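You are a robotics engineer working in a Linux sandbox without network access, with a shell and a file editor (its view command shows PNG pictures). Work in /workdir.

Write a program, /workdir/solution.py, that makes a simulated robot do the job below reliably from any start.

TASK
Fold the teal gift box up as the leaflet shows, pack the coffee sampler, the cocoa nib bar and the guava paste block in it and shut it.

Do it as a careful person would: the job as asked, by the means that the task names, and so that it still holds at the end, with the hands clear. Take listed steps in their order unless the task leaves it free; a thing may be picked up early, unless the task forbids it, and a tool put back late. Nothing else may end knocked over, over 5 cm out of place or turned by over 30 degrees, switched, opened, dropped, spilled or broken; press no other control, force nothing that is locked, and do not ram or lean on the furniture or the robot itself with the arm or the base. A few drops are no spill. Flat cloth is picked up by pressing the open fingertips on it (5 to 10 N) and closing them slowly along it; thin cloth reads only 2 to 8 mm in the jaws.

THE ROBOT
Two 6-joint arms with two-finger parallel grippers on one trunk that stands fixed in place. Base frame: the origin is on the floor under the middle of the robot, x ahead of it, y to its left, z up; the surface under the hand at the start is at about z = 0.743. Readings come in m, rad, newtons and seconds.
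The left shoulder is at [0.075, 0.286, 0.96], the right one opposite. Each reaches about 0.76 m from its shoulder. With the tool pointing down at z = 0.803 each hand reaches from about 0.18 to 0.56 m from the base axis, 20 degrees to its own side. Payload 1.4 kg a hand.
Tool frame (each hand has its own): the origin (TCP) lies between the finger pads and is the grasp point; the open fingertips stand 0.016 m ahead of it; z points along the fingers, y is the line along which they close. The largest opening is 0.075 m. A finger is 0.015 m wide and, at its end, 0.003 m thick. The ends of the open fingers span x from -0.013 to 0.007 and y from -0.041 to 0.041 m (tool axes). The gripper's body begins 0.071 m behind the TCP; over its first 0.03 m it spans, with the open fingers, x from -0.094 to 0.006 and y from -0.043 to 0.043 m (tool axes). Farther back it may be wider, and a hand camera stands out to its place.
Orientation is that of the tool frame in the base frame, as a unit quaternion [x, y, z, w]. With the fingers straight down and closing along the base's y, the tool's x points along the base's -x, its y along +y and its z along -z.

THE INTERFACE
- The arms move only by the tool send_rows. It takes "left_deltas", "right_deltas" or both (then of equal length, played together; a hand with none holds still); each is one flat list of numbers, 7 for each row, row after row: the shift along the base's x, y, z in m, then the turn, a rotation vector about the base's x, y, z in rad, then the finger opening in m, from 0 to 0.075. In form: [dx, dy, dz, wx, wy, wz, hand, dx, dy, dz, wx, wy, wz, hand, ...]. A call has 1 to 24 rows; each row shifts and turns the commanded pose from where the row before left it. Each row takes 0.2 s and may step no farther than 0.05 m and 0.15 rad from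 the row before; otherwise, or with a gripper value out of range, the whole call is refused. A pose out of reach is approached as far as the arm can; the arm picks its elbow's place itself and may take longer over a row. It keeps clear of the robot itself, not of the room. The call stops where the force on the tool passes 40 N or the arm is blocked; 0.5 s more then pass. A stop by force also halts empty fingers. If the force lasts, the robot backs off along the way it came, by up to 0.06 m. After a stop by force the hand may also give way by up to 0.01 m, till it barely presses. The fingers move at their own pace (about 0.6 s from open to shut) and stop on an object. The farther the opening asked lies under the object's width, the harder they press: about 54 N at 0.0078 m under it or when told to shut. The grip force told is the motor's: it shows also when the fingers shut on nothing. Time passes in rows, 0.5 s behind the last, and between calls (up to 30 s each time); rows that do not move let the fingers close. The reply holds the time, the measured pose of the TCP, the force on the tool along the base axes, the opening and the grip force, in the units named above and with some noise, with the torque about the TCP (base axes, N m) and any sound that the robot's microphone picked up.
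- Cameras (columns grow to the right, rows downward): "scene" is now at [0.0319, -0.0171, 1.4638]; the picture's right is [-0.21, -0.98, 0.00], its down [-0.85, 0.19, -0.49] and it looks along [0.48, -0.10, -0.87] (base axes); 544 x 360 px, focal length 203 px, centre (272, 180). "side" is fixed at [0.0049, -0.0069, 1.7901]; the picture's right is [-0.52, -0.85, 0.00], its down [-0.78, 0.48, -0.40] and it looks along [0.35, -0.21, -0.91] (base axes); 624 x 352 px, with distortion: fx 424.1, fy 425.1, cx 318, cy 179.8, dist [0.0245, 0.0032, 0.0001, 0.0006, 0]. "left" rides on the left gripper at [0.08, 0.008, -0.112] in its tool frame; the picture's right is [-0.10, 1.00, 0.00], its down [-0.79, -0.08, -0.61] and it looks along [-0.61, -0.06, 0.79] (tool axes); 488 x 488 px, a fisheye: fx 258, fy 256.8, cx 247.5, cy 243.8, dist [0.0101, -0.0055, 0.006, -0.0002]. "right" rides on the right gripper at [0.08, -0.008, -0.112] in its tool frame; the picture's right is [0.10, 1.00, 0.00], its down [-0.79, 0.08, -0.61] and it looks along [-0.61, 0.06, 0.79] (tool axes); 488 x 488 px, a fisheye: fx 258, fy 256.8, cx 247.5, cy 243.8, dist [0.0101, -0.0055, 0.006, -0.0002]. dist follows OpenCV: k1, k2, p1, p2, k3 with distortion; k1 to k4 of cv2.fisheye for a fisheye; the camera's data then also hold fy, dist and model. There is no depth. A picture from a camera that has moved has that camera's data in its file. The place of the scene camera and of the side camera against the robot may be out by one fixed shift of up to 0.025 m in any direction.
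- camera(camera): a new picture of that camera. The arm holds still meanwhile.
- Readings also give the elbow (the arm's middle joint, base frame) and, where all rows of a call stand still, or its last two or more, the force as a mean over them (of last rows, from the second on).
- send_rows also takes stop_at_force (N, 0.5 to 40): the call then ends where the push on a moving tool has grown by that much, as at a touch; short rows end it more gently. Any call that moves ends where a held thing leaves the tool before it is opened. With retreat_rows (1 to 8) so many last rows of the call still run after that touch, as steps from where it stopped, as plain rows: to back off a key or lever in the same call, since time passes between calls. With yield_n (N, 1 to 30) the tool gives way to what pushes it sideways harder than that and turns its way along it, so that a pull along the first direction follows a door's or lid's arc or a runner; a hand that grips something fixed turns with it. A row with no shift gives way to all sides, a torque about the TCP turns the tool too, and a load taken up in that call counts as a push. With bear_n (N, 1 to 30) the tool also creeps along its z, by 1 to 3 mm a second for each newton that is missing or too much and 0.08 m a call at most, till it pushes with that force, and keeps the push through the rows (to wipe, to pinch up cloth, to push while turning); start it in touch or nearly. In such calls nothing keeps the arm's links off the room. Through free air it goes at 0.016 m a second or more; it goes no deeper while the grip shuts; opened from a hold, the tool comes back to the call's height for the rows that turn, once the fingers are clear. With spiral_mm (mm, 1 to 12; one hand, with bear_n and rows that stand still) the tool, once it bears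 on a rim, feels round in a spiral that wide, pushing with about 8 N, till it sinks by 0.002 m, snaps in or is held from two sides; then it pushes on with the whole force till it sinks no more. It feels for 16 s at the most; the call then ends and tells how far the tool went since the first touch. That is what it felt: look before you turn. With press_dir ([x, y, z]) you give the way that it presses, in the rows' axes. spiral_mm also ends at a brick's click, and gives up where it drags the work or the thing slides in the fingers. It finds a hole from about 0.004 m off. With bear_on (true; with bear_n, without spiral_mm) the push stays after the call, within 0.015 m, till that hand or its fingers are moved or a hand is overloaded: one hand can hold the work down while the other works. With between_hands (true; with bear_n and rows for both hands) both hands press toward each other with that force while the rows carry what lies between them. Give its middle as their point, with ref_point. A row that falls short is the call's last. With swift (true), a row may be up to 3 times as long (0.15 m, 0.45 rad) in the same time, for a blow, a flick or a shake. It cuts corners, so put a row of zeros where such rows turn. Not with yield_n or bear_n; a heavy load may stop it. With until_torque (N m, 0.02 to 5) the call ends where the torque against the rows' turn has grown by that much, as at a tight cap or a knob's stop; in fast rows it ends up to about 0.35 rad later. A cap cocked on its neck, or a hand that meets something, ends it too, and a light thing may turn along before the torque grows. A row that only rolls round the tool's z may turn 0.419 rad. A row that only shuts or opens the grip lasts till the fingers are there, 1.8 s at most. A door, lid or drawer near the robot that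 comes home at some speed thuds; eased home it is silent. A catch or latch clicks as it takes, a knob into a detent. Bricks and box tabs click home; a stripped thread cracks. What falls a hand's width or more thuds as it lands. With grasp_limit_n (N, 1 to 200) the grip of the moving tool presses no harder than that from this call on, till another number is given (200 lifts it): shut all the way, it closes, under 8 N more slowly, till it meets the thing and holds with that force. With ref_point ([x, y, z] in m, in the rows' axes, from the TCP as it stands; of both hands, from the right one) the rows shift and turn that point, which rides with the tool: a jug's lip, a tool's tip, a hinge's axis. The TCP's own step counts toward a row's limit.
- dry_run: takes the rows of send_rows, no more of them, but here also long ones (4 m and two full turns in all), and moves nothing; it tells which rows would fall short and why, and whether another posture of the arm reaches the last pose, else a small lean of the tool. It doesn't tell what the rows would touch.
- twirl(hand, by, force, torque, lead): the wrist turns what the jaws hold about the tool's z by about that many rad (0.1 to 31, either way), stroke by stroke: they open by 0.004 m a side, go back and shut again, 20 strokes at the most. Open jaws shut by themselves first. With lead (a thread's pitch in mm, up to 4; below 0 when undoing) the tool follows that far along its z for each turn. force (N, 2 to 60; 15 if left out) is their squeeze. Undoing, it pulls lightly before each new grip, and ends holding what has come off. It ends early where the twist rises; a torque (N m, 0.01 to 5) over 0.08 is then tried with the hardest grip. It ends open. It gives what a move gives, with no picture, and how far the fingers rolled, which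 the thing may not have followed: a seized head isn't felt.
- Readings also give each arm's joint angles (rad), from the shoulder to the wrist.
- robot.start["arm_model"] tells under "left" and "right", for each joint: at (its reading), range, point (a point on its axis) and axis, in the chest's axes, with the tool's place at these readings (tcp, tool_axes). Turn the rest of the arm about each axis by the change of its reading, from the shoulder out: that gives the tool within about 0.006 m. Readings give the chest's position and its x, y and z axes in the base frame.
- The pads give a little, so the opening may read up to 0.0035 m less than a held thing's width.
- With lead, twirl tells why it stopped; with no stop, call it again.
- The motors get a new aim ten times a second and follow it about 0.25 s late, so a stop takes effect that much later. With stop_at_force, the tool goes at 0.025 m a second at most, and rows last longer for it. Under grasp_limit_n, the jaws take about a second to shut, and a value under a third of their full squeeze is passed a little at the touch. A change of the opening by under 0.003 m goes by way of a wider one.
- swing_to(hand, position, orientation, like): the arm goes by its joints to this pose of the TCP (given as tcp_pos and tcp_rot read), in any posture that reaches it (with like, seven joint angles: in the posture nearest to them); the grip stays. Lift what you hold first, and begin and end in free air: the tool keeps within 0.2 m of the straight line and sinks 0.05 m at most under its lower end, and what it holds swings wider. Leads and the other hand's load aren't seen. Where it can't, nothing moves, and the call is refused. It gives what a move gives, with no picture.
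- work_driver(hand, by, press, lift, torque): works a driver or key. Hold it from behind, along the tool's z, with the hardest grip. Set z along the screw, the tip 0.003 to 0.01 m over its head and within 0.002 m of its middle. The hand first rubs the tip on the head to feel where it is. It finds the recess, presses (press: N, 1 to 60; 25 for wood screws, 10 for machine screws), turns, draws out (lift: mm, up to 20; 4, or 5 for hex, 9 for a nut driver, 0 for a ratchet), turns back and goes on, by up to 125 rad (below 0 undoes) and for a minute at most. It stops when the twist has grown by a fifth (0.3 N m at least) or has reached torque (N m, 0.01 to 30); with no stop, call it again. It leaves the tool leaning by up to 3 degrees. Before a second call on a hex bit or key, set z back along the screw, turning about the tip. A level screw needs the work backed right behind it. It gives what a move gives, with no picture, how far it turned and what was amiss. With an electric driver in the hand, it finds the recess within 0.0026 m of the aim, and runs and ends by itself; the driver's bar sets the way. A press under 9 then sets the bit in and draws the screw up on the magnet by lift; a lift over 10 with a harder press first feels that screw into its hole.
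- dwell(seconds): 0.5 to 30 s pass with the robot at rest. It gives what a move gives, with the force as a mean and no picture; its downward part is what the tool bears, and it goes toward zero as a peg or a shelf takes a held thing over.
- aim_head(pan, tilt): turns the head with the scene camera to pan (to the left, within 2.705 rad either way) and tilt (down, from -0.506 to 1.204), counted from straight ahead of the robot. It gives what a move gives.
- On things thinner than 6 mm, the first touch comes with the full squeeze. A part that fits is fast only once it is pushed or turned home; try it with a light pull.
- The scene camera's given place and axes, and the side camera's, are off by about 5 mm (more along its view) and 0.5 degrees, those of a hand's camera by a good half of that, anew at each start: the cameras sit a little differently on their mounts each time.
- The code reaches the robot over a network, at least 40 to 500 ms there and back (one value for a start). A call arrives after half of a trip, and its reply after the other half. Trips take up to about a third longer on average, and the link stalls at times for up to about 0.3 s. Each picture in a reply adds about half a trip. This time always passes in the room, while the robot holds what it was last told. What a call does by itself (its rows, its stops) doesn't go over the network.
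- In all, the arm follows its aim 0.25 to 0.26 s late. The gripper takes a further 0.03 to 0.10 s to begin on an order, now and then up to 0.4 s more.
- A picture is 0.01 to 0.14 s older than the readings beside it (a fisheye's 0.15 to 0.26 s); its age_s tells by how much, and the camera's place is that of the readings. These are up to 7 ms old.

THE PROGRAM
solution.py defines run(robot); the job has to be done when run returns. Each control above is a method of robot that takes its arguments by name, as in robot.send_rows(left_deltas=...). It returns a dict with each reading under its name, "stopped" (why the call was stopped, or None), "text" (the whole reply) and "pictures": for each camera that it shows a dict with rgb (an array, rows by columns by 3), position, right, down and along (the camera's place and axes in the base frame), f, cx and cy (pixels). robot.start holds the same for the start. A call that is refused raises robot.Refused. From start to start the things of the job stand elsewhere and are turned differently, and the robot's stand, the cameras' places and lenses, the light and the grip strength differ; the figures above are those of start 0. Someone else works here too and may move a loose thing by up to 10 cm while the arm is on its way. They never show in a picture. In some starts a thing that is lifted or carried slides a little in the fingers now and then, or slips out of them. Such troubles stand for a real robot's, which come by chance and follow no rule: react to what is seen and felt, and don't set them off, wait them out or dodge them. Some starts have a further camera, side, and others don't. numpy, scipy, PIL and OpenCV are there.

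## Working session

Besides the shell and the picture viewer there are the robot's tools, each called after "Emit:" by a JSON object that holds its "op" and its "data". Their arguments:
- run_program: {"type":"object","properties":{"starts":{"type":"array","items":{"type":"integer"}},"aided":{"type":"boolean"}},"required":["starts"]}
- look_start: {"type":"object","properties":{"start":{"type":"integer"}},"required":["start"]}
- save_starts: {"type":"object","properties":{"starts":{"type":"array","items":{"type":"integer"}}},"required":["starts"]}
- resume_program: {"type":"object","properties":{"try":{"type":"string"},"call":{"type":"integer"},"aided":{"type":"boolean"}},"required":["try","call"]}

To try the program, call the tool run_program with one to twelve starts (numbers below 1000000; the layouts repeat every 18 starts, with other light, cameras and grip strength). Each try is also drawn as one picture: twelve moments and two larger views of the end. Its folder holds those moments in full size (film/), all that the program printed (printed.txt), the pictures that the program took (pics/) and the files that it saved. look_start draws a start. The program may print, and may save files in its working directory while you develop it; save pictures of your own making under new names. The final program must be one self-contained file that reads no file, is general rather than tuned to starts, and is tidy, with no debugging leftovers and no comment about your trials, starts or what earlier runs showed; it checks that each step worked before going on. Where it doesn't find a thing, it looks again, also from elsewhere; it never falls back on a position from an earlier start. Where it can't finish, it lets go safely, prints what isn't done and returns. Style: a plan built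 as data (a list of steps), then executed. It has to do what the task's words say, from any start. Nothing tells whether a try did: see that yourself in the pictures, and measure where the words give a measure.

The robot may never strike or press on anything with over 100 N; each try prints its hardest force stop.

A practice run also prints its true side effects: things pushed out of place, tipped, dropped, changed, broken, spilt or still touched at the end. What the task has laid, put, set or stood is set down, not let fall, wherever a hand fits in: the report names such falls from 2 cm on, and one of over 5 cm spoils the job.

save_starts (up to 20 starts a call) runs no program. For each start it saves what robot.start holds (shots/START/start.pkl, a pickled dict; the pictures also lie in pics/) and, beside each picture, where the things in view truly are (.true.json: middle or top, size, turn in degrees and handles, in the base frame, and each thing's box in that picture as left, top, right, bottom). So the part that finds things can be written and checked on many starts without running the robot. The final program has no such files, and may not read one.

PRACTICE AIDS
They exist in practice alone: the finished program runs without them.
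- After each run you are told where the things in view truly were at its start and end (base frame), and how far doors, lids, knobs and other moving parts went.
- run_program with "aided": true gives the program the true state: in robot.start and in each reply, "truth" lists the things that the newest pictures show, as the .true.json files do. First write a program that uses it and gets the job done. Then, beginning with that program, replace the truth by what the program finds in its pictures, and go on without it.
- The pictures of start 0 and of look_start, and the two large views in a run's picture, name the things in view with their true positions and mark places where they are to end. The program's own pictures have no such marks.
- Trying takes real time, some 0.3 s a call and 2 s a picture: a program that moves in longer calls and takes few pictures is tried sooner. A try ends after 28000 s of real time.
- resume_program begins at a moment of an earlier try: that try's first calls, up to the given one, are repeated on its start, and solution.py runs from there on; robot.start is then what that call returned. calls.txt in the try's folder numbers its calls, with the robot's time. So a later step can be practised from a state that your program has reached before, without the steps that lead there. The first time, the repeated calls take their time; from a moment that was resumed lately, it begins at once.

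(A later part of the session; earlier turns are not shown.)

```bash
cd /workdir/src; sed -n 1,135p b_see.py
```

```text
# ---------------------------------------------------------------- cameras

class View:
    """A picture with the place and axes of its camera; pose gives these for a state of the estimate."""

    def __init__(self, data, pose, state):
        self.lens = {key: data.get(key) for key in ('f', 'fy', 'cx', 'cy', 'dist', 'model')}
        self.pose = pose
        self.at, self.axes = pose(state)
        self.rgb = cv2.GaussianBlur(np.asarray(data['rgb'], np.float32), (0, 0), 0.7)
        red, green, blue = self.rgb.transpose(2, 0, 1)
        self.teal = (np.minimum(green, blue) - red) / (red + green + blue + 30)
        self.votes = np.clip(self.teal / 0.03 - 1.5, 0, 1) - np.clip(-self.teal / 0.03 - 1, 0, 1)

    def project(self, points, change=np.zeros(6)):
        q = (points - self.at - change[:3]) @ turn(change[3:]) @ self.axes
        lens = self.lens
        if lens['model'] == 'fisheye':
            r = np.hypot(q[..., 0], q[..., 1]) + 1e-9
            angle = np.arctan2(r, q[..., 2])
            bounded = np.minimum(angle, 1.6) ** 2
            xy = q[..., :2] * (angle * np.polyval([*lens['dist'][::-1], 1], bounded) / r)[..., None]
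        else:
            xy = q[..., :2] / np.maximum(q[..., 2:], 1)
        return xy * [lens['f'], lens['fy'] or lens['f']] + [lens['cx'], lens['cy']]

    def sample(self, image, pixels):
        """An image of this view's size at an array of rows of pixels; 0 beyond its border."""
        return cv2.remap(image, np.float32(pixels), None, cv2.INTER_LINEAR)


# ---------------------------------------------------------------- the blank

# The box's frame: the origin is on the table under the middle of the base, X runs to the right,
# Y towards the lid and Z up.

def oblong(x0, x1, y0, y1):
    return [(x0, y0), (x1, y0), (x1, y1), (x0, y1)]


def make_panels():
    """Each panel's parent, a point and the axis of its crease, and its outline in the flat blank."""
    tuck = [(81, 247), (81, 286), (78.5, 295), (72, 301.5), (63, 304)]
    ear = [(96, 64), (147, 64), (150, 67), (150, 107.5), (126, 122), (96, 124)]
    wing = [(88, 128.5), (99, 131.5), (110, 137.5), (120, 147), (128, 157), (141, 179), (141, 219), (88, 238)]
    panels = {'base': (None, None, None, oblong(-97, 97, -60.5, 60.5)),
              'front': ('base', (0, -61.5), (-1, 0, 0), oblong(-94, 94, -125.3, -62.5)),
              'back': ('base', (0, 61.5), (1, 0, 0), oblong(-94, 94, 62.5, 125.6)),
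              'lid': ('back', (0, 126.6), (1, 0, 0), oblong(-86.3, 86.3, 127.6, 245.1)),
              'tuck': ('lid', (0, 246.1), (1, 0, 0), tuck + [(-x, y) for x, y in tuck[::-1]])}
    for hand, s in SIDE.items():
        for name, parent, crease, outline in (
                ('front ear', 'front', 95, [(x, -y) for x, y in ear[::-1]]), ('back ear', 'back', 95, ear),
                ('wing', 'lid', 87.2, wing), ('outer', 'base', 98.1, oblong(99, 162.2, -62.5, 62.5)),
                ('top', f'{hand} outer', 163.2, oblong(164, 169.2, -58.7, 58.7)),
                ('inner', f'{hand} top', 170, [(171, -58.7), (230, -56), (230, 56), (171, 58.7)])):
            panels[f'{hand} {name}'] = (parent, (s * crease, 0), (0, -s, 0), [(s * x, y) for x, y in outline[::s]])
    return panels


PANELS = make_panels()
FOLDS = list(PANELS)[1:]
FOLD_RANGE = np.array([{'front': (-2, 110), 'back': (-2, 110), 'lid': (-20, 91), 'outer': (-2, 95)}.get(
    name.split()[-1], (-20, 120)) for name in FOLDS]).T


def folded(folds):
    """For each panel, the turn and the shift that take its flat points (Z = 0 in the card's middle) to the box's frame."""
    frames = {'base': (np.eye(3), np.array([0, 0, 1.5]))}
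    for name in FOLDS:
        parent, crease, axis, _ = PANELS[name]
        (R, t), bend = frames[parent], turn(np.radians(folds[name]) * np.array(axis))
        frames[name] = (R @ bend, t + R @ (np.eye(3) - bend) @ [*crease, 0])
    return frames


def frame(place):
    """Origin and axes of a frame on the table, given as x, y and turn."""
    return np.array([place[0], place[1], TABLE]), rot_z(place[2])


def sides_of(polygon):
    """An anticlockwise polygon's corners, the ways to the next ones and the outward normals."""
    corners = np.array(polygon, float)
    ways = np.roll(corners, -1, 0) - corners
    return corners, ways, ways[:, ::-1] * [1, -1] / np.linalg.norm(ways, axis=1)[:, None]


class Card:
    """The box as a body of flat panels. A shape is its place followed by the angles of its creases."""

    def __init__(self, step=6):
        rows, self.bounds = [], np.zeros((len(PANELS), 3, 10))
        for k, (name, (_, _, _, outline)) in enumerate(PANELS.items()):
            hinges = [(FOLDS.index(n), PANELS[n][1], PANELS[n][2]) for n in FOLDS if name in (n, PANELS[n][0])]
            corners, ways, normals = sides_of(outline)
            self.bounds[k, :, :len(corners)] = np.c_[normals, -(normals * corners).sum(1) - 1].T
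            for corner, way, normal in zip(corners, ways, normals):
                count = max(round(np.linalg.norm(way) / step), 1)
                for point in corner + way * (np.arange(count)[:, None] + 0.5) / count:
                    near = [i for i, at, axis in hinges if abs((point - at) @ [-axis[1], axis[0]]) < 1.5]
                    rows.append([k, *point, *normal, (near + [-1])[0]])
        rows = np.array(rows)
        self.panel, self.crease = rows[:, 0].astype(int), rows[:, 5].astype(int)
        self.points, self.normals = rows[:, 1:3], rows[:, 3:5]
        self.firsts = np.flatnonzero(np.diff(self.panel)) + 1

    def posed(self, shape):
        """The panels' axes and origins and the points along their edges, in the base frame."""
        (origin, B), frames = frame(shape[:3]), folded(dict(zip(FOLDS, shape[3:]))).values()
        R, t = B @ np.array([R for R, _ in frames]), origin + np.array([t for _, t in frames]) @ B.T
        return R, t, t[self.panel] + np.einsum('nij,nj->ni', R[self.panel, :, :2], self.points)

    def seen(self, view, shape, posed):
        """The edge points as a view has them: their places, pixels and outward normals, and which of them show."""
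        R, t, points = posed
        own = R[self.panel]
        outward, ray = np.einsum('nij,nj->ni', own[:, :, :2], self.normals), view.at - points
        far = (self.crease < 0) & ((outward * ray).sum(1) > 0)
        points = points + own[:, :, 2] * (np.sign((own[:, :, 2] * ray).sum(1)) * np.where(far, -1.5, 1.5))[:, None]
        pixels, along, out = view.project(np.array([points, points + np.cross(own[:, :, 2], outward), points + outward]))
        normals = (along - pixels)[:, ::-1] * [1, -1] / (np.linalg.norm(along - pixels, axis=1)[:, None] + 1e-9)
        normals *= np.sign(((out - pixels) * normals).sum(1))[:, None]
        local, eye = (points - t[:, None]) @ R, (view.at - t[:, None]) @ R
        share = local[..., 2:] / (local[..., 2:] - eye[..., 2:] + 1e-9)
        through = local + share * (eye - local)
        through[..., 2] = 1
        hidden = ((through @ self.bounds).max(2) <= 0) & (share[..., 0] > 0) & (share[..., 0] < 1)
        hidden[self.panel, np.arange(len(points))] = False
        return points, pixels, normals, ~hidden.any(0) & ((self.crease < 0) | (shape[3 + self.crease] > 25))

    def agreement(self, views, shape):
        """How well a shape covers the teal of the views and lies along their edges."""
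```

```bash
cd /workdir/runs; for s in 58 59 60 61 63 69 70 71 64 65 66; do echo "#### $s"; sed -n '/^== 18a/,/squeezed/p' 074_start$s/log.txt | grep -A1 -E 'spread|half' | cut -c1-130 | grep -v '^--' ; grep -E 'look' 074_start$s/log.txt | grep -oE 'RFE=[0-9()]+' | tr '\n' ' '; echo; done
```

```text
#### 58
  432 spread r[117  -3  60] g54 F[2 0 4] box[414   1 -93] LBE=92 LFE=92 RI=41 RO=90 RT=11
      RFE=94 RBE=91 RO=90 RT=11 RI=41 RW=0
  433 half r[95 -8 52] g40 F[ 2 -2  3] box[414   1 -93] RI=52 RT=55
      RFE=94 RBE=89 RO=89 RT=55 RI=52 RW=0
RFE=96(94) RFE=91(94) 
#### 59
  558 spread r[127  -6  54] g54 F[ 6 -3  7] box[390  10 -91] LBE=94 RBE=107 RFE=106 RI=22 RT=12
      RFE=106 RBE=107 RO=92 RT=12 RI=22 RW=0
  559 half r[94 -6 52] g39 F[ 1 -2  4] box[390  11 -91] RBE=90 RFE=101 RI=30 RT=78
      RFE=101 RBE=90 RO=89 RT=78 RI=30 RW=0
RFE=93(97) RFE=90(90) 
#### 60
  487 spread r[121  -4  59] g53 F[ 2 -3  5] box[418  -7 -90] tilt1 z0.746 RBE=92 RI=42 RO=91 RT=14
      RFE=96 RBE=92 RO=91 RT=14 RI=42 RW=-0
  488 half r[98 -9 50] g39 F[ 3 -2  3] box[419  -7 -90] RBE=89 RI=45 RO=87 RT=66
      front=91 RFE=96 RBE=89 RO=87 RT=66 RI=45
RFE=98(96) RFE=94(96) RFE=90(90) 
#### 61
  490 spread r[120  -3  58] g54 F[ 1 -2  4] box[406  -6 -92] LBE=93 RBE=93 RI=41 RO=91 RT=12
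      RFE=96 RBE=93 RO=91 RT=12 RI=41 RW=1
  491 half r[97 -7 51] g39 F[ 1 -2  4] box[406  -6 -92] RBE=90 RI=48 RT=60
      RFE=96 RBE=90 RO=90 RT=60 RI=48 RW=1
RFE=92(96) 
#### 63
  459 spread r[124  -5  56] g54 F[3 0 6] box[424   9 -93] tilt1 z0.746 LBE=93 LFE=97 RI=27 RT=11
      RFE=94 RBE=92 RO=90 RT=11 RI=27 RW=0
  460 half r[97 -8 48] g39 F[ 1 -3  5] box[425  10 -92] RI=34 RO=85 RT=82
      RFE=94 RBE=89 RO=85 RT=82 RI=34
RFE=93(94) RFE=90(94) 
#### 69
  498 spread r[127  -7  54] g54 F[ 5 -1  6] box[424   0 -90] LBE=92 RI=24 RT=12
      RFE=93 RBE=92 RO=90 RT=12 RI=24 RW=-1
  499 half r[ 97 -13  48] g39 F[ 3 -6  4] box[424   0 -90] back=85 RI=29 RO=85 RT=85
      back=85 RFE=93 RBE=89 RO=85 RT=85 RI=29
RFE=93(93) RFE=87(93) 
#### 70
  458 spread r[127  -6  54] g54 F[3 0 7] box[403  14 -93] LBE=94 LFE=105 RI=24 RT=11
      RFE=92 RBE=91 RO=90 RT=11 RI=24 RW=-0
  459 half r[92 -7 50] g39 F[ 3 -5  6] box[403  15 -92] RI=38 RO=84 RT=76
      RFE=91 RBE=89 RO=84 RT=76 RI=38 RW=-0
RFE=93(90) RFE=88(90) 
#### 71
  508 spread r[122  -3  59] g54 F[3 3 5] box[412   6 -89] tilt1 z0.746 RBE=92 RI=48 RT=14
      RFE=97 RBE=92 RO=91 RT=14 RI=48
  509 half r[96 -9 49] g39 F[ 2 -4  4] box[412   7 -89] RBE=90 RI=54 RT=59
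      front=92 RFE=97 RBE=90 RO=90 RT=59 RI=54
RFE=0( RFE=94(97) RFE=90(90) 
#### 64
  580 spread r[124  -3  58] g54 F[ 3 -4  5] box[399  -8 -91] tilt1 z0.746 RBE=93 RI=38 RO=91 RT=15
      RFE=100 RBE=93 RO=91 RT=15 RI=38 RW=0
  581 half r[104  -6  55] g39 F[ 7 -5  8] box[400  -7 -91] RT=58
      RFE=100 RBE=93 RO=91 RT=58 RI=39 RW=0
RFE=0( RFE=80(100) RFE=81(100) RFE=95(100) RFE=95(90) RFE=95(90) RFE=95(90) RFE=95(90) 
#### 65
  494 spread r[128  -4  56] g54 F[4 1 5] box[423  -4 -90] tilt1 z0.745 RI=41 RT=20
      RFE=94 RBE=91 RO=90 RT=20 RI=41
  495 half r[105  -5  56] g39 F[ 6 -5 10] box[423  -4 -90] RT=56
      RFE=96 RBE=92 RO=91 RT=56 RI=41
RFE=97(94) RFE=89(94) 
#### 66
  521 spread r[127  -8  56] g54 F[ 6 -4  5] box[417  -4 -87] tilt1 z0.746 back=82 RBE=95 RFE=107 RI=33 RT=24
      back=82 RFE=107 RBE=95 RO=91 RT=24 RI=33
  522 half r[104  -9  55] g39 F[ 6 -2  9] box[418  -3 -87] RFE=103 RT=62
      RFE=103 RBE=93 RO=91 RT=62 RI=34
RFE=98(99) RFE=94(99) 
```

```bash
cd /workdir/runs; for s in 58 59 60 61 63 69 70 71 64 65 66; do echo "#### $s"; sed -n '/^== 14a/,/^== 18a/p' 074_start$s/log.txt | grep -E 'front top|look|raised' | cut -c1-170 ; done
```

```text
#### 58
  333 front top l[ 59 -45  21] g0 F[-1  0  3] box[412  -7 -90] front=84 LFE=153
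 look (568, 0.91, 2512) [410.  -5. -90.] err[-1.2 -1.2 -0.6] front=88(85) LFE=94(87)
  355 front top r[ 60 -46  20] g0 F[-1  6 -2] box[413  -4 -90] front=83 RFE=163
 look (578, 0.93, 2466) [409.  -1. -90.] err[-0.6  1.3  0.3] front=83(84) LFE=93(87) RFE=96(94)
  375 raised l[ 97 -13  84] g0 F[-1 -1 -3] box[411  -5 -91] LI=21 LO=87 LT=4
 look (513, 0.88, 2191) [412.  -4. -91.] err[-1. -2. -0.] LFE=89(87) LO=48(47) LI=19(19)
  397 raised r[ 93 -12  89] g0 F[ 2 -2 -2] box[416  -4 -91] RBE=86 RI=33 RO=82 RT=6
 look (475, 0.89, 1936) [415.  -2. -91.] err[-1.3 -0.2 -0.4] RFE=91(94) RO=45(45)
#### 59
  447 front top l[ 60 -45  20] g0 F[-1  1  1] box[401   0 -89] LFE=162
 look (590, 0.92, 2425) [407.   2. -89.] err[-0.9 -0.5 -0.6] front=87(85) LFE=94(93)
  471 front top r[ 59 -45  21] g0 F[ 1 -2  0] box[401   3 -88] front=83 RFE=167
 look (596, 0.93, 2381) [406.   3. -89.] err[-1.1  1.4 -0.3] RFE=93(97)
  496 raised l[ 96 -13  87] g0 F[-3 -5 -2] box[397  -1 -89] LBE=87 LI=26 LO=85 LT=4
 look (548, 0.91, 2174) [405.   0. -89.] err[ 0.3 -0.7 -0.6] LFE=90(93) LO=48(47)
  522 raised r[ 97 -12  84] g0 F[ 1  2 -2] box[397   1 -89] RBE=88 RI=16 RO=87 RT=3
 look (538, 0.92, 1890) [404.   5. -89.] err[-0.6  1.7 -0.4] RO=49(47) RI=9(15)
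#### 60
  387 front top l[ 59 -47  21] g0 F[ 1  3 -2] box[415  -7 -90] front=82 LFE=167
 look (580, 0.91, 2252) [411.  -7. -90.] err[-0.3 -1.2 -0.5] LFE=98(97)
  409 front top r[ 58 -47  21] g0 F[-1  3 -2] box[416  -9 -90] front=83 RFE=165
 look (583, 0.89, 2291) [412.  -7. -90.] err[-0.5  0.9 -0.5] RFE=98(96)
  430 raised l[ 93 -12  87] g0 F[-2  1 -2] box[417  -9 -90] LI=28 LO=87 LT=5
 look (535, 0.91, 2025) [412. -10. -90.] err[-0.7 -1.2 -0.3] LO=49(48) LI=23(23)
  451 raised r[ 95 -12  89] g0 F[ 1  1 -1] box[417 -10 -90] front=82 RI=31 RO=82 RT=6
 look (496, 0.9, 1794) [413.  -7. -90.] err[-0.9  1.1 -0.1] RFE=94(96) RO=46(45)
#### 61
  393 front top l[ 59 -47  20] g0 F[0 1 3] box[411 -12 -90] LFE=160
 look (590, 0.92, 2407) [405. -10. -90.] err[-0.7 -0.4  0.2] LFE=95(93)
  414 front top r[ 60 -45  21] g0 F[-1  0 -1] box[410 -10 -90] RFE=165
 look (572, 0.93, 2405) [404.  -8. -90.] err[-0.6  0.7  0.6] RFE=92(96)
  435 raised l[ 94 -10  86] g0 F[-2  0 -2] box[408 -10 -90] LI=31 LO=87 LT=5
 look (536, 0.9, 2180) [405. -10. -90.] err[ 0.2 -1.8  0.2] LFE=90(93) LO=48(48) LI=27(25)
  457 raised r[ 93 -11  88] g0 F[ 2  1 -2] box[409 -10 -90] RBE=87 RI=32 RO=84 RT=6
 look (508, 0.9, 1946) [406.  -8. -90.] err[-0.4  0.9  0.3] RO=47(46)
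#### 63
  354 front top l[ 59 -46  21] g0 F[ 2  9 -3] box[420  -2 -90] front=83 LFE=159
 look (592, 0.91, 2158) [410.  -6. -90.] err[-0.6 -1.1  0.1] front=87(85) LFE=93(94)
  376 front top r[ 60 -44  21] g0 F[-1  1  0] box[423  -1 -90] front=83 RFE=163
 look (579, 0.9, 2156) [411.  -3. -90.] err[-0.3  1.   0. ] RFE=93(94)
  398 raised l[ 98 -11  87] g0 F[-3  5 -2] box[423  -1 -90] front=82 LBE=86 LI=22 LO=84 LT=4
 look (580, 0.92, 1885) [414.  -5. -90.] err[-0.1 -0.8 -0.2] front=82(82) LO=47(46)
  419 raised r[ 97 -12  82] g0 F[ 3 -1 -4] box[425  -1 -90] RI=20 RO=87 RT=4
 look (547, 0.92, 1641) [415.  -2. -90.] err[ 0.1  1.2 -0.2] RFE=90(94) RO=49(47) RI=12(18)
#### 69
  391 front top l[ 61 -45  21] g0 F[1 2 0] box[423  -7 -89] front=82 LFE=162
 look (578, 0.93, 2250) [413.  -8. -89.] err[-0.4 -0.2 -0.2] front=88(85) LFE=98(94)
  416 front top r[ 60 -46  21] g0 F[-2  6 -3] box[423  -5 -89] front=83 RFE=160
 look (576, 0.92, 2260) [414.  -7. -89.] err[-0.1  1.6 -0.1] RFE=93(93)
  439 raised l[ 95 -13  88] g0 F[-2  3 -2] box[423  -8 -89] front=82 LI=35 LO=84 LT=5
 look (536, 0.91, 2033) [414. -10. -89.] err[ 0.1 -1.4 -0.1] LFE=87(94) LO=46(46) LI=31(28)
  462 raised r[ 97 -13  82] g0 F[ 1  1 -3] box[426  -7 -89] RI=17 RO=86 RT=4
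 look (505, 0.91, 1776) [416.  -7. -89.] err[-1.   0.8  0.2] LFE=87(94) RFE=87(93) RO=48(47) RI=14(15)
#### 70
  358 front top l[ 59 -48  20] g0 F[ 0  1 -1] box[415   0 -90] LFE=169
 look (625, 0.93, 2467) [411.   3. -90.] err[-0.2 -0.7 -0.1] front=88(85) LFE=100(99)
  380 front top r[ 60 -43  21] g0 F[-1  3  0] box[410   4 -89] front=83 RFE=158
 look (625, 0.92, 2481) [408.   6. -90.] err[0.7 0.5 0.8] RFE=93(90)
  401 raised l[ 95 -14  83] g0 F[-4 -5 -3] box[410   4 -90] front=82 LBE=88 LI=21 LO=88 LT=4
 look (586, 0.92, 2231) [409.   3. -90.] err[ 0.6 -1.7  0.9] LO=49(48) LI=19(19)
  424 raised r[ 97 -11  82] g0 F[ 3  0 -3] box[408   4 -89] front=82 RBE=89 RI=20 RO=88 RT=4
 look (545, 0.91, 1963) [408.   4. -90.] err[0.7 0.4 0.9] RFE=88(90) RO=50(48)
#### 71
  403 front top l[ 60 -45  21] g0 F[ 1  5 -2] box[408   1 -91] front=83 LFE=163
 look (612, 0.9, 2048) [408.  -1. -91.] err[-0.2 -1.9 -0.1] front=87(84) LFE=94(94)
  425 front top r[ 60 -45  21] g0 F[-2  1  0] box[411   2 -90] front=83 RFE=167
 look (584, 0.9, 2009) [408.   1. -91.] err[-0.3 -0.2  0. ] RFE=94(97)
  449 raised l[ 95 -12  86] g0 F[-1 -1 -1] box[410   2 -90] front=82 LI=29 LO=85 LT=5
 look (561, 0.92, 1759) [410.  -1. -91.] err[-0.5 -1.8  0. ] front=83(83) LO=49(47)
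  470 raised r[ 93 -12  87] g0 F[ 3 -1 -2] box[410   2 -90] RI=34 RO=85 RT=5
 look (532, 0.91, 1475) [409.   3. -91.] err[-0.2  0.6  1. ] RO=48(47)
#### 64
  478 front top l[ 59 -44  20] g0 F[ 0  3 -4] box[405 -10 -93] LFE=163
 look (575, 0.93, 2376) [408.  -6. -92.] err[-1.5 -0.3  0.5] front=87(84) LFE=93(94)
  499 front top r[ 61 -45  21] g0 F[-3  6 -2] box[405  -9 -92] front=83 RFE=170
 look (568, 0.91, 2338) [407.  -4. -92.] err[-0.9  1.7  0.2] RFE=80(100)
  522 raised l[ 95 -10  85] g0 F[-3  0 -4] box[402 -10 -92] front=81 LI=18 LO=89 LT=4
 look (514, 0.9, 2098) [406.  -5. -92.] err[-1.1 -0.8 -0.3] LFE=90(94) LO=49(49) LI=17(16) RFE=81(100)
  544 raised r[ 98 -14  86] g0 F[ 2  2 -2] box[401  -9 -92] RBE=87 RI=23 RO=84 RT=4
 look (483, 0.9, 1796) [407.  -3. -91.] err[-0.7  1.4  0.3] RFE=95(100) RO=48(46)
#### 65
  394 front top l[ 60 -46  20] g0 F[1 0 0] box[421  -5 -91] LFE=164
 look (575, 0.95, 2479) [412.  -6. -90.] err[-0.4  0.4 -0.6] LFE=97(95)
  418 front top r[ 60 -47  20] g0 F[ 0 -3  2] box[419  -4 -90] RFE=162
 look (580, 0.92, 2472) [410.  -5. -90.] err[-0.3  2.   0.2] RFE=97(94)
  440 raised l[ 97 -12  84] g0 F[-3 -3 -4] box[419  -5 -91] front=82 LI=18 LO=87 LT=4
 look (538, 0.94, 2210) [411.  -7. -91.] err[-0.4  0.4 -0.1] LO=49(48)
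  461 raised r[ 95 -12  86] g0 F[ 3 -3 -1] box[419  -5 -91] RI=27 RO=87 RT=5
 look (509, 0.93, 1958) [412.  -5. -91.] err[-1.   1.9 -0.1] RFE=89(94) RO=50(48)
#### 66
  415 front top l[ 61 -46  21] g0 F[2 2 3] box[416 -12 -88] front=83 LFE=163
 look (561, 0.91, 2433) [413. -12. -87.] err[-0.6  0.3 -0.4] front=88(85) LFE=95(95)
  438 front top r[ 59 -48  20] g0 F[ 0  3 -2] box[417  -8 -87] front=83 RFE=168
 look (561, 0.92, 2419) [413.  -8. -87.] err[-0.8  1.7 -0.3] RFE=98(99)
  462 raised l[ 97 -11  86] g0 F[-2  2 -1] box[417  -9 -88] front=82 LBE=88 LI=21 LO=85 LT=4
 look (529, 0.92, 2175) [414.  -9. -87.] err[0.1 0.1 0.6] LO=49(47) LI=12(19)
  483 raised r[ 95 -14  86] g0 F[ 0  5 -3] box[417  -9 -87] front=81 RI=22 RO=89 RT=4
 look (490, 0.9, 1883) [415.  -7. -87.] err[ 0.1  2.2 -0.2] RFE=94(99) RO=50(48)
```

```bash
cd /workdir/runs; for s in 68 64; do echo "#### $s"; grep -E '^leaflet|^gauge' 074_start$s/log.txt | cut -c1-200; sed -n '/^== 4a/,/^== 5a/p' 074_start$s/log.txt | cut -c1-170 | head -50; done; grep -h 'square r' 074_start*/log.txt | cut -c1-60
```

```text
#### 68
gauge [-4.6  1.2  0.3] errors [array([ 0.7, -0.4, -0.3,  0.2,  2.6, -0.5]), array([ 0.3, -0.1,  0.1,  0.2,  0.3,  3.6])]
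leaflet 640.0 [764.0, 728.0, 640.0, 660.0, 740.0, 640.0]
== 4a slide the blank in front of the robot call 94 t=110
match 0.89
 look (248, 0.95, 390) [426.  39.  52.] err[ 0.2 -0.8  0.1] 
== 4b slide the blank in front of the robot call 103 t=127
match 0.91
 look (275, 0.96, 419) [415.  21.  33.] err[ 0.1 -0.2 -0.1] 
== 4c slide the blank in front of the robot call 115 t=144
match 0.91
 look (268, 0.94, 410) [405.  10.  18.] err[-1.   1.4 -0.1] 
== 4d slide the blank in front of the robot call 127 t=162
match 0.9
 look (255, 0.93, 393) [398.  -1.   6.] err[ 0.1  0.9 -0.7] 
== 4e slide the blank in front of the robot call 139 t=178
match 0.9
 look (242, 0.92, 385) [394.  -9.  -6.] err[-0.4  1.  -0.4] 
== 4f slide the blank in front of the robot call 151 t=195
match 0.89
 look (256, 0.95, 381) [384. -13. -16.] err[-0.6  0.9 -0.4] 
== 4g slide the blank in front of the robot call 163 t=213
match 0.89
 look (259, 0.94, 388) [366. -13. -28.] err[-0.1  0.7  0.2] 
== 4h slide the blank in front of the robot call 173 t=230
match 0.9
 look (248, 0.94, 394) [351. -14. -43.] err[-0.8  1.4  0.1] 
== 4i slide the blank in front of the robot call 185 t=247
match 0.91
 look (261, 0.93, 409) [329. -11. -65.] err[-0.3  2.2 -0.4] 
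== 4j slide the blank in front of the robot call 197 t=264
match 0.91
 look (275, 0.96, 416) [324.  -4. -80.] err[ 0.1  1.8 -0.1] 
== 4k slide the blank in front of the robot call 209 t=280
match 0.92
 look (274, 0.97, 416) [320.  -2. -84.] err[-0.   1.5 -0.2] 
== 4l slide the blank in front of the robot call 218 t=293
match 0.91
 look (269, 0.94, 416) [319.  -2. -85.] err[-0.1  0.8 -0.2] 
EXC IndexError('string index out of range') ['perform:1788', 'announce:1874']
end t= 305.9
#### 64
gauge [ 5.6  3.3 -0.1] errors [array([-0.2, -0.4, -0.2, -0.7, -0.1, -0.2]), array([ 0.1, -0.2,  0. , -4.1, -0.3,  4.8])]
leaflet 644.0 [748.0, 648.0, 644.0, 644.0, 668.0, 644.0]
gauge [6.2 4.5 0.2] errors [array([-0.3, -0.4,  0. , -0.9, -0.2, -0.4]), array([ 0.2, -0.2, -0.1, -4.1, -0.4,  4.8])]
== 4a slide the blank in front of the robot call 88 t=122
match 0.86
 look (243, 0.97, 417) [ 306.   -1. -102.] err[1.7 0.5 0.2] 
== 4b slide the blank in front of the robot call 100 t=138
match 0.87
 look (237, 0.96, 417) [ 309.   -2. -100.] err[ 1.3 -0.1  0.1] 
== 4c slide the blank in front of the robot call 112 t=154
match 0.88
 look (242, 0.95, 416) [310.  -2. -99.] err[1.7 0.6 0.4] 
== 4d slide the blank in front of the robot call 124 t=170
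match 0.89
 look (244, 0.96, 419) [314.  -2. -97.] err[2.1 0.  0.6] 
== 4e slide the blank in front of the robot call 136 t=186
match 0.89
 look (248, 0.97, 423) [315.  -1. -95.] err[1.8 0.5 0.9] 
== 4f slide the blank in front of the robot call 148 t=201
match 0.89
 look (250, 0.97, 426) [316.  -1. -95.] err[1.6 0.9 0.3] 
== 5a measure the blank call 160 t=217
  425 square r[ 41 -56  38] g2 F[ 3 -8  8] box[419  -3 -90] 
  551 square r[ 47 -55  39] g2 F[ 3 -8  7] box[398   0 -86] 
  480 square r[ 43 -52  38] g2 F[ 1 -3  6] box[422  -8 -88] 
  483 square r[ 43 -57  40] g2 F[ 5 -8  8] box[410  -9 -90] 
  452 square r[ 44 -55  38] g2 F[  4 -10   8] box[428   1 -8
  573 square r[ 44 -58  39] g3 F[ 3 -8  6] box[400  -8 -91] 
  641 square r[ 43 -57  39] g3 F[ 3 -8  7] box[397   5 -86] 
  716 square r[ 43 -57  40] g3 F[ 3 -8  8] box[406  -5 -90] 
  487 square r[ 44 -58  38] g3 F[  4 -10   6] box[422  -4 -9
  552 square r[ 43 -56  38] g3 F[  2 -10   6] box[422   1 -8
  616 square r[ 43 -57  38] g3 F[  3 -10   6] box[413   2 -8
  514 square r[ 43 -58  37] g3 F[ 3 -6  6] box[419  -6 -86] 
  584 square r[ 43 -57  39] g3 F[  2 -11   7] box[411   3 -8
  661 square r[ 42 -55  39] g3 F[ 3 -7  6] box[422   3 -88] 
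  491 square r[ 47 -60  36] g3 F[ 4 -9  5] box[426  -7 -88] 
  451 square r[ 46 -57  39] g2 F[ 4 -8  7] box[409   3 -88] 
  501 square r[ 41 -54  39] g2 F[ 3 -7  6] box[414   7 -88] 
```

```bash
cd /workdir/runs; echo "### 69"; sed -n '/^== 23a/,$p' 074_start69/log.txt | cut -c1-190 | head -70; echo "### 70";  sed -n '/^== 20a/,$p' 074_start70/log.txt | cut -c1-190 | head -50
```

```text
### 69
== 23a fold the tuck call 658 t=1302
-- bring [347.   0. -90.]
  666 front wall l[ 43 -63  38] g2 F[ 1  1 -1] box[427  -5 -89] 
 look (334, 0.88, 893) [349.   3. -89.] err[-0.1  1.9 -0.1] RT=90(82) RI=90(98)
  683 lid l[ 58  71 149] g2 F[0 3 0] box[359   2 -89] 
  695 top r[ 20  33 163] g0 F[ 2 -5  1] box[363  -2 -90] tilt2 z0.748 LW=-1 lid=3 tuck=128
 look (349, 0.86, 1010) [351.  -2. -90.] err[-0.8  1.2  0.2] tuck=73(76) RT=90(82) RI=90(98)
== 24a start the wings call 707 t=1397
  713 top r[ 87  37 107] g2 F[2 1 2] box[369  -4 -89] LW=84 RW=86
 look (343, 0.85, 1038) [357.  -3. -89.] err[-0.5  1.7 -0.2] LW=48(48) RW=49(49) RT=90(82) RI=90(98)
== 25a fold the left wing in call 721 t=1434
  728 front wall r[ 41 -57  39] g3 F[1 0 3] box[373  -3 -90] lid=0 RW=49
  733 wing66 l[102  28 133] g60 F[-3  6 -2] box[373  -3 -89] LW=48
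  734 wing82 l[ 93  27 135] g60 F[-4  8 -3] box[373  -3 -89] tuck=76
  735 wing98 l[ 81  28 136] g56 F[-2  6 -3] box[373  -3 -89] 
  736 wing112 l[ 75  32 133] g50 F[-1  0  2] box[373  -3 -89] 
  740 top l[ 56  52 134] g17 F[-6 -3  5] box[375  -5 -91] LW=18
 look (358, 0.84, 1032) [365.  -6. -91.] err[-0.6  0.2  0. ] LW=31(30) RT=90(82) RI=90(98)
== 25b fold the left wing in call 750 t=1497
-- bring [347.   0. -90.]
  756 front wall l[ 40 -58  41] g2 F[-2 -1  0] box[379  -6 -91] back=90 LW=30
 look (392, 0.86, 1118) [348.   3. -90.] err[-0.6  1.2  0.1] RT=90(82) RI=90(98)
  772 front wall r[ 41 -60  40] g2 F[ 1 -1  2] box[359   3 -90] 
  778 wing66 l[102  18 131] g60 F[-2  1 -1] box[359   3 -90] LW=35
  779 wing82 l[ 93  19 130] g60 F[-2  4 -3] box[359   3 -90] 
  780 wing98 l[ 82  20 130] g56 F[-1  3 -1] box[359   3 -90] 
  781 wing112 l[ 74  23 132] g50 F[-2  3 -2] box[359   3 -90] 
  786 top l[ 56  46 133] g17 F[-9  5 -1] box[361   1 -91] LW=20
 look (365, 0.83, 1115) [352.  -0. -91.] err[-0.1 -0.  -0. ] RT=90(82) RI=90(98)
== 25c fold the left wing in call 796 t=1588
  805 front wall r[ 40 -56  40] g3 F[ 0 -2  3] box[367   2 -92] tilt1 z0.745 
  810 wing66 l[102  15 131] g60 F[0 0 0] box[368   1 -91] LW=29
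  811 wing82 l[ 92  18 130] g60 F[-2  5 -1] box[368   1 -91] 
  812 wing98 l[ 82  20 130] g56 F[-3  7 -3] box[368   1 -91] 
  813 wing112 l[ 74  21 130] g50 F[-2  3 -2] box[368   1 -91] 
  818 top l[ 56  45 133] g18 F[-9  7 -2] box[369  -1 -92] LW=22 lid=4
 look (366, 0.85, 1072) [360.  -3. -92.] err[-0.7 -0.8 -0.2] RT=90(82) RI=90(98)
== 25d fold the left wing in call 828 t=1655
  836 front wall r[ 40 -57  41] g3 F[-1  4  0] box[375   0 -93] tilt1 z0.746 lid=-0
  841 wing66 l[102  14 130] g60 F[-3  3  0] box[376  -2 -92] LW=31
  842 wing82 l[ 93  15 130] g60 F[-2  4 -2] box[376  -2 -92] 
  843 wing98 l[ 82  17 128] g56 F[-4  7 -4] box[376  -2 -92] 
  844 wing112 l[ 73  20 130] g50 F[-1  4 -3] box[376  -2 -92] 
  !848 t=1688 stopped in row 1 (left hand): the held thing left the tool; the commanded pose is now the measured one
  848 top l[ 58  44 132] g19 F[ 1 -6  2] box[376  -5 -93] LW=21 lid=3
 look (369, 0.83, 1078) [366.  -5. -93.] err[-0.5 -0.1  0.2] LW=25(25) RT=90(82) RI=90(97)
EXC Trouble('it did not work in 4 tries') ['perform:1793']
end t= 1720.5
### 70
== 20a pack the coffee sampler call 515 t=1130
  !516 t=1130 every row is in reach
  !517 t=1130 every row is in reach
  spot coffe 0.91 [406. 373. 268.] true[405 374  10 -91]
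  527 grip l[370  -2  11] g45 F[0 2 0] box[399   5 -91] LFE=90 LI=88
  534 over l[41 -1 79] g45 F[-1  0 -3] box[399   5 -91] 
  540 down l[44  4 15] g45 F[-2 -4  4] box[399   5 -91] 
  spot coffe 0.88 [404.  51. 272.] true[408  51  13 -88]
 look (401, 0.88, 1364) [398.   6. -91.] err[-0.3  0.1  0.6] RT=90(80) RI=90(100)
== 21a pack the cocoa nib bar call 550 t=1178
  !551 t=1178 every row is in reach
  !552 t=1178 every row is in reach
  spot cocoa 0.94 [614. 269. 242.] true[ 613  272    8 -118]
  561 grip l[270 207   4] g41 F[1 4 1] box[399   5 -91] 
  566 over l[-17   1  74] g40 F[-8 -7 -1] box[399   5 -91] 
  572 down l[-9  7  9] g39 F[4 2 2] box[387   5 -95] 
  spot cocoa 0.42 [363.  -4.  75.] true[362   0  41 -89]tilt48
  spot cocoa 0.41 [363.   3.  72.] true[362   0  41 -89]tilt48
 look (371, 0.88, 1240) [387.   6. -95.] err[ 0.2 -0.3  0.8] RT=90(80) RI=90(100)
== 21b pack the cocoa nib bar call 584 t=1225
  spot cocoa 0.43 [366.  -4.  78.] true[362   0  41 -89]tilt48
  spot cocoa 0.43 [365.   1.  72.] true[362   0  41 -89]tilt48
survey [('cocoa', 0.8, False, 'true[362   0  41 -89]tilt48')]
survey [('cocoa', 0.8, False, 'true[362   0  41 -89]tilt48')]
survey [('cocoa', 0.8, False, 'true[362   0  41 -89]tilt48')]
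survey [('cocoa', 0.8, False, 'true[362   0  41 -89]tilt48')]
survey [('cocoa', 0.8, False, 'true[362   0  41 -89]tilt48')]
survey [('cocoa', 0.8, False, 'true[362   0  41 -89]tilt48')]
survey [('cocoa', 0.8, False, 'true[362   0  41 -89]tilt48')]
survey [('cocoa', 0.8, False, 'true[362   0  41 -89]tilt48')]
survey [('cocoa', 0.8, False, 'true[362   0  41 -89]tilt48')]
survey [('cocoa', 0.8, False, 'true[362   0  41 -89]tilt48')]
PRINT   trouble: the cocoa nib bar is out of sight or reach
TROUBLE Trouble('the cocoa nib bar is out of sight or reach') ['pack:1066']
  629 exc l[330  74 179] g75 F[  1 -13  -5] box[388   5 -95] 
  630 exc r[325 129 177] g75 F[  0 -11  -5] box[388   5 -95] 
 look (365, 0.87, 1199) [387.   5. -95.] err[ 0.1 -0.6  0.8] RT=90(80) RI=90(100)
== 21c pack the cocoa nib bar call 647 t=1323
  spot cocoa 0.43 [366.  -4.  78.] true[362   0  41 -89]tilt48
  spot cocoa 0.42 [365.   0.  72.] true[362   0  41 -89]tilt48
survey [('cocoa', 0.8, False, 'true[362   0  41 -89]tilt48')]
survey [('cocoa', 0.8, False, 'true[362   0  41 -89]tilt48')]
survey [('cocoa', 0.8, False, 'true[362   0  41 -89]tilt48')]
survey [('cocoa', 0.8, False, 'true[362   0  41 -89]tilt48')]
survey [('cocoa', 0.8, False, 'true[362   0  41 -89]tilt48')]
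survey [('cocoa', 0.8, False, 'true[362   0  41 -89]tilt48')]
survey [('cocoa', 0.8, False, 'true[362   0  41 -89]tilt48')]
survey [('cocoa', 0.8, False, 'true[362   0  41 -89]tilt48')]
survey [('cocoa', 0.8, False, 'true[362   0  41 -89]tilt48')]
survey [('cocoa', 0.8, False, 'true[362   0  41 -89]tilt48')]
```

```bash
cd /workdir/runs; ls 074_start70/shot*over* 074_start70/shot*21a*; cat ../dev/v.py; for s in 58 59 60 61 63 69 71; do echo "#### $s"; sed -n '/^== 20a/,/^== 23a/p' 074_start$s/log.txt | grep -E 'spot|over|down|grip|bring' | cut -c1-110; done
```

```text
074_start70/shot098_over_left.pkl
074_start70/shot103_21a_left.pkl
074_start70/shot104_over_left.pkl
074_start70/shot105_21a_left.pkl
074_start70/shot106_21a_left.pkl
074_start70/shot107_21a_left.pkl
074_start70/shot108_21a_right.pkl
074_start70/shot109_21a_scene.pkl
import sys,glob,pickle,cv2,numpy as np
def lastrun(): return sorted(glob.glob('/workdir/runs/*'),key=lambda p:int(p.split('/')[-1].split('_')[0]))[-1]
def mont(ims,cols,w=None):
    H=max(i.shape[0] for i in ims);W=max(i.shape[1] for i in ims)
    ims=[cv2.copyMakeBorder(i,0,H-i.shape[0],0,W-i.shape[1],0) for i in ims]
    while len(ims)%cols: ims.append(np.zeros_like(ims[0]))
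    return np.vstack([np.hstack(ims[i:i+cols]) for i in range(0,len(ims),cols)])
if __name__=='__main__':
    d=lastrun() if sys.argv[1]=='-' else glob.glob('/workdir/runs/'+sys.argv[1]+'*')[0]
    fs=sorted(glob.glob(d+'/shot*.pkl')); cols=int(sys.argv[2]); sc=float(sys.argv[3])
    sel=sys.argv[4:]
    if sel:
        out=[]
        for a in sel:
            if a[0].isdigit():
                lo,hi=(a.split('-')+[a])[:2]; out+=[f for f in fs if int(lo)<=int(f.split('shot')[-1][:3])<=int(hi)]
            else: out+=[f for f in fs if a in f.split('/')[-1]]
        fs=out
    ims=[]
    for f in fs:
        r=pickle.load(open(f,'rb')); n,c=list(r['pictures'].items())[0]; im=c['rgb']
        if n in('left','right'): im=im[:400]
        im=(255*(im/255.)**0.8).astype(np.uint8)
        k=sc*488/im.shape[1]
        im=cv2.resize(im,None,fx=k,fy=k,interpolation=cv2.INTER_CUBIC if k>1 else cv2.INTER_AREA)
        cv2.putText(im,f.split('/')[-1][4:-4],(3,14),0,0.5,(255,255,0),1); ims.append(im)
    cv2.imwrite('/workdir/pics/a.png',mont(ims,cols)[...,::-1])
#### 58
  spot coffe 0.92 [410. 375. 270.] true[410 375  10 -90]
  497 grip l[370   1   6] g45 F[-1  1  0] box[437   6 -85] LI=88 LT=91
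  504 over l[41 -1 80] g45 F[-6 -3  0] box[437   6 -85] 
  509 down l[43  4 16] g45 F[2 2 1] box[437   6 -85] 
  spot coffe 0.88 [443.  52. 278.] true[445  51  13 -82]
  spot cocoa 0.96 [632. 323. 267.] true[626 323   8 -95]
  531 grip l[297 227   7] g40 F[0 7 4] box[437   6 -85] 
  538 over l[-15   0  72] g40 F[ 1  0 -1] box[437   6 -85] 
  542 down l[-9  8  9] g40 F[2 0 4] box[437   6 -85] 
  spot cocoa 0.92 [435.   2. 274.] true[435   2  11 -86]
  spot guava 0.94 [ 295. -433.  306.] true[ 291 -434    8  -54]
  562 grip r[ 424 -176    3] g42 F[1 0 4] box[437   7 -85] 
  568 over r[53  1 77] g42 F[ 6 -9 -1] box[437   7 -85] 
  571 down r[51  3 10] g42 F[-3  4  0] box[437   7 -85] 
  spot guava 0.9 [448. -47.  90.] true[449 -50  11  90]
#### 59
  spot coffe 0.93 [382. 375.  90.] true[372 376  10  90]
  626 grip l[371 -11   4] g45 F[0 0 1] box[401   3 -86] LI=88 LO=90 LT=91
  633 over l[45 -4 77] g45 F[ 6  5 -2] box[401   3 -86] 
  637 down l[42  6 16] g45 F[5 2 4] box[401   3 -86] 
  spot coffe 0.88 [413.  51.  96.] true[408  49  13  96]
  spot cocoa 0.94 [498. 373.  90.] true[491 374   8  89]
  659 grip l[362 107   3] g40 F[0 2 0] box[401   3 -86] 
  666 over l[-16   2  73] g40 F[1 0 0] box[401   3 -86] 
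  670 down l[-7  4  5] g40 F[6 4 2] box[401   3 -86] 
  spot cocoa 0.89 [416.   0.  92.] true[410   0  11  92]
  spot guava 0.94 [ 380. -375.  270.] true[ 372 -378    8  -90]
  692 grip r[382 -47   5] g42 F[-2 -5  6] box[401   3 -86] 
  699 over r[54  0 73] g42 F[-6  6 -1] box[401   3 -86] 
  703 down r[49  5 15] g42 F[ 2 -1  4] box[401   3 -86] 
  spot guava 0.9 [413. -44. 270.] true[407 -48  11 -89]
#### 60
  spot coffe 0.88 [433. 482.  50.] true[434 482  10  49]
  547 grip l[491  12   5] g46 F[ 1 -2  1] box[426  -7 -89] 
  554 over l[43  0 78] g46 F[ 8  8 -1] box[426  -7 -89] LFE=90 LI=88
  558 down l[45  3 14] g46 F[ 3  2 -1] box[426  -7 -89] 
  spot coffe 0.86 [430.  40.  94.] true[437  41  13  94]
  spot cocoa 0.94 [658. 329.  68.] true[660 333   8  67]
  580 grip l[334 239   6] g40 F[ 1 -7  4] box[426  -7 -89] 
  585 over l[-17   0  74] g40 F[-2 -3 -1] box[426  -7 -89] 
  588 down l[-12   7   9] g40 F[5 2 4] box[427  -7 -89] 
  spot cocoa 0.88 [428. -12.  87.] true[434 -11  11  86]
  spot guava 0.95 [ 410. -375.   88.] true[ 411 -378    8   90]
  608 grip r[370 -23   4] g42 F[-1 -3  2] box[427  -6 -89] RFE=90
  615 over r[51 -1 79] g42 F[-1  3 -3] box[427  -6 -89] 
  620 down r[50  4 10] g42 F[2 0 2] box[427  -6 -89] 
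  spot guava 0.9 [429. -57.  88.] true[436 -60  11  88]
#### 61
  spot coffe 0.92 [376. 375.  90.] true[375 375  10  90]
  554 grip l[377 -25   7] g45 F[ 0 -1  1] box[435   2 -85] LI=94 LT=86
  561 over l[44 -1 76] g45 F[ 8  7 -2] box[435   2 -85] 
  565 down l[43  5 13] g45 F[3 1 2] box[435   2 -85] 
  spot coffe 0.9 [434.  45.  98.] true[438  47  13  98]
  spot cocoa 0.92 [498. 375. 272.] true[499 377   8 -89]
  585 grip l[365  94   4] g40 F[ 1 -3  1] box[435   2 -85] 
  592 over l[-15   0  73] g40 F[-4 -4 -1] box[435   2 -85] 
  596 down l[-9  3  6] g40 F[6 3 2] box[435   2 -85] 
  spot cocoa 0.89 [437.  -0. 272.] true[444  -1  11 -89]
  spot guava 0.93 [ 312. -400.  228.] true[ 316 -403    8 -129]
  616 grip r[ 387 -154    6] g42 F[ 1  0 -1] box[435   2 -85] 
  623 over r[53  0 77] g42 F[ 0  0 -3] box[435   2 -85] 
  627 down r[49  4 13] g42 F[-2  1  2] box[435   2 -85] 
  spot guava 0.9 [444. -48. 276.] true[451 -50  11 -84]
#### 63
  spot coffe 0.93 [408. 410.  92.] true[412 416  10  91]
  523 grip l[403 -12   8] g46 F[ 1 -2  2] box[430  10 -89] LI=98 LT=82
  528 over l[42  0 80] g46 F[-4 -5  0] box[430  10 -89] front=89
  531 down l[45  4 14] g46 F[2 0 2] box[430  10 -89] 
  spot coffe 0.9 [423.  54.  93.] true[435  59  13  93]
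  spot cocoa 0.96 [619. 325.  88.] true[624 332   8  88]
  551 grip l[317 198   5] g39 F[-1  3  2] box[430  10 -89] 
  558 over l[-18   1  76] g39 F[-5 -5 -1] box[430  10 -89] 
  562 down l[-7  4  6] g39 F[ 1 -1  3] box[430  10 -89] 
  spot cocoa 0.91 [422.   2.  90.] true[435   6  11  89]
  spot guava 0.94 [ 444. -375.  270.] true[ 454 -376    8  -90]
  584 grip r[384  19   4] g42 F[ 0 -3  2] box[430  10 -89] 
  591 over r[51 -1 74] g42 F[ 6 -7 -1] box[430  10 -89] 
  597 down r[51  3 11] g42 F[0 0 1] box[430  10 -89] 
  spot guava 0.9 [426. -46. 267.] true[437 -46  11 -93]
#### 69
  spot coffe 0.93 [414. 375.  90.] true[420 377  10  90]
  574 grip l[379 -10   5] g46 F[1 0 2] box[428  -4 -90] LI=89 LT=90
  581 over l[41  2 79] g46 F[ 5  4 -1] box[428  -4 -90] 
  584 down l[43  3 12] g46 F[-3 -3  2] box[428  -4 -90] 
  spot coffe 0.88 [426.  41.  94.] true[437  42  13  93]
  spot cocoa 0.94 [530. 373.  92.] true[537 378   8  91]
  604 grip l[378 109   4] g39 F[-1  0  3] box[428  -4 -90] 
  611 over l[-14   0  67] g39 F[ 6  6 -2] box[428  -4 -90] 
  615 down l[-9  4  7] g39 F[6 4 3] box[428  -4 -90] 
  spot cocoa 0.91 [423. -13.  87.] true[434 -11  11  88]
  spot guava 0.95 [ 376. -445.  270.] true[ 383 -446    8  -90]
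  637 grip r[444 -43   4] g42 F[-2 -4  4] box[428  -4 -90] 
  644 over r[50  0 76] g42 F[-4  4  0] box[428  -4 -90] 
  648 down r[51  2 10] g42 F[-1  2  1] box[428  -4 -90] 
  spot guava 0.89 [418. -59. 267.] true[432 -60  11 -93]
#### 71
  spot coffe 0.92 [378. 375.  90.] true[375 379  10  89]
  580 grip l[373 -43   7] g45 F[ 0 -2  0] box[418   5 -89] LFE=90 LI=89
  586 over l[42  0 79] g45 F[ 7  6 -1] box[418   5 -89] 
  589 down l[45  3 13] g45 F[ 1 -1  2] box[418   5 -89] 
  spot coffe 0.87 [425.  50.  93.] true[426  53  13  93]
  spot cocoa 0.95 [500. 375. 270.] true[497 380   8 -90]
  609 grip l[371  82   3] g40 F[ 0 -2  2] box[418   5 -89] 
  616 over l[-16  -1  72] g40 F[-2 -1 -3] box[418   5 -89] 
  619 down l[-6  4  5] g40 F[7 4 3] box[418   5 -89] 
  spot cocoa 0.89 [423.   1. 268.] true[424   4  11 -91]
  spot guava 0.94 [ 412. -373.   88.] true[ 410 -374    8   89]
  641 grip r[380  -7   4] g42 F[-1 -2  3] box[418   5 -89] 
  648 over r[54  0 77] g42 F[-5  3 -2] box[418   5 -89] 
  652 down r[50  3 10] g42 F[ 6 -5  2] box[418   5 -89] 
  spot guava 0.92 [418. -48.  88.] true[420 -49  11  89]
```

```bash
cd /workdir/dev; python3 v.py 074_start70 3 0.9 98 103-106 109; cp ../pics/a.png ../pics/b.png; ls ../runs/074_start69/shot*25a* ../runs/074_start69/film
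```

```text
../runs/074_start69/shot129_25a_left.pkl
../runs/074_start69/shot130_25a_right.pkl
../runs/074_start69/shot131_25a_scene.pkl

../runs/074_start69/film:
00_0s.png
01_97s.png
02_178s.png
03_366s.png
04_546s.png
05_752s.png
06_933s.png
07_1080s.png
08_1213s.png
09_1397s.png
10_1523s.png
11_1721s.png
```

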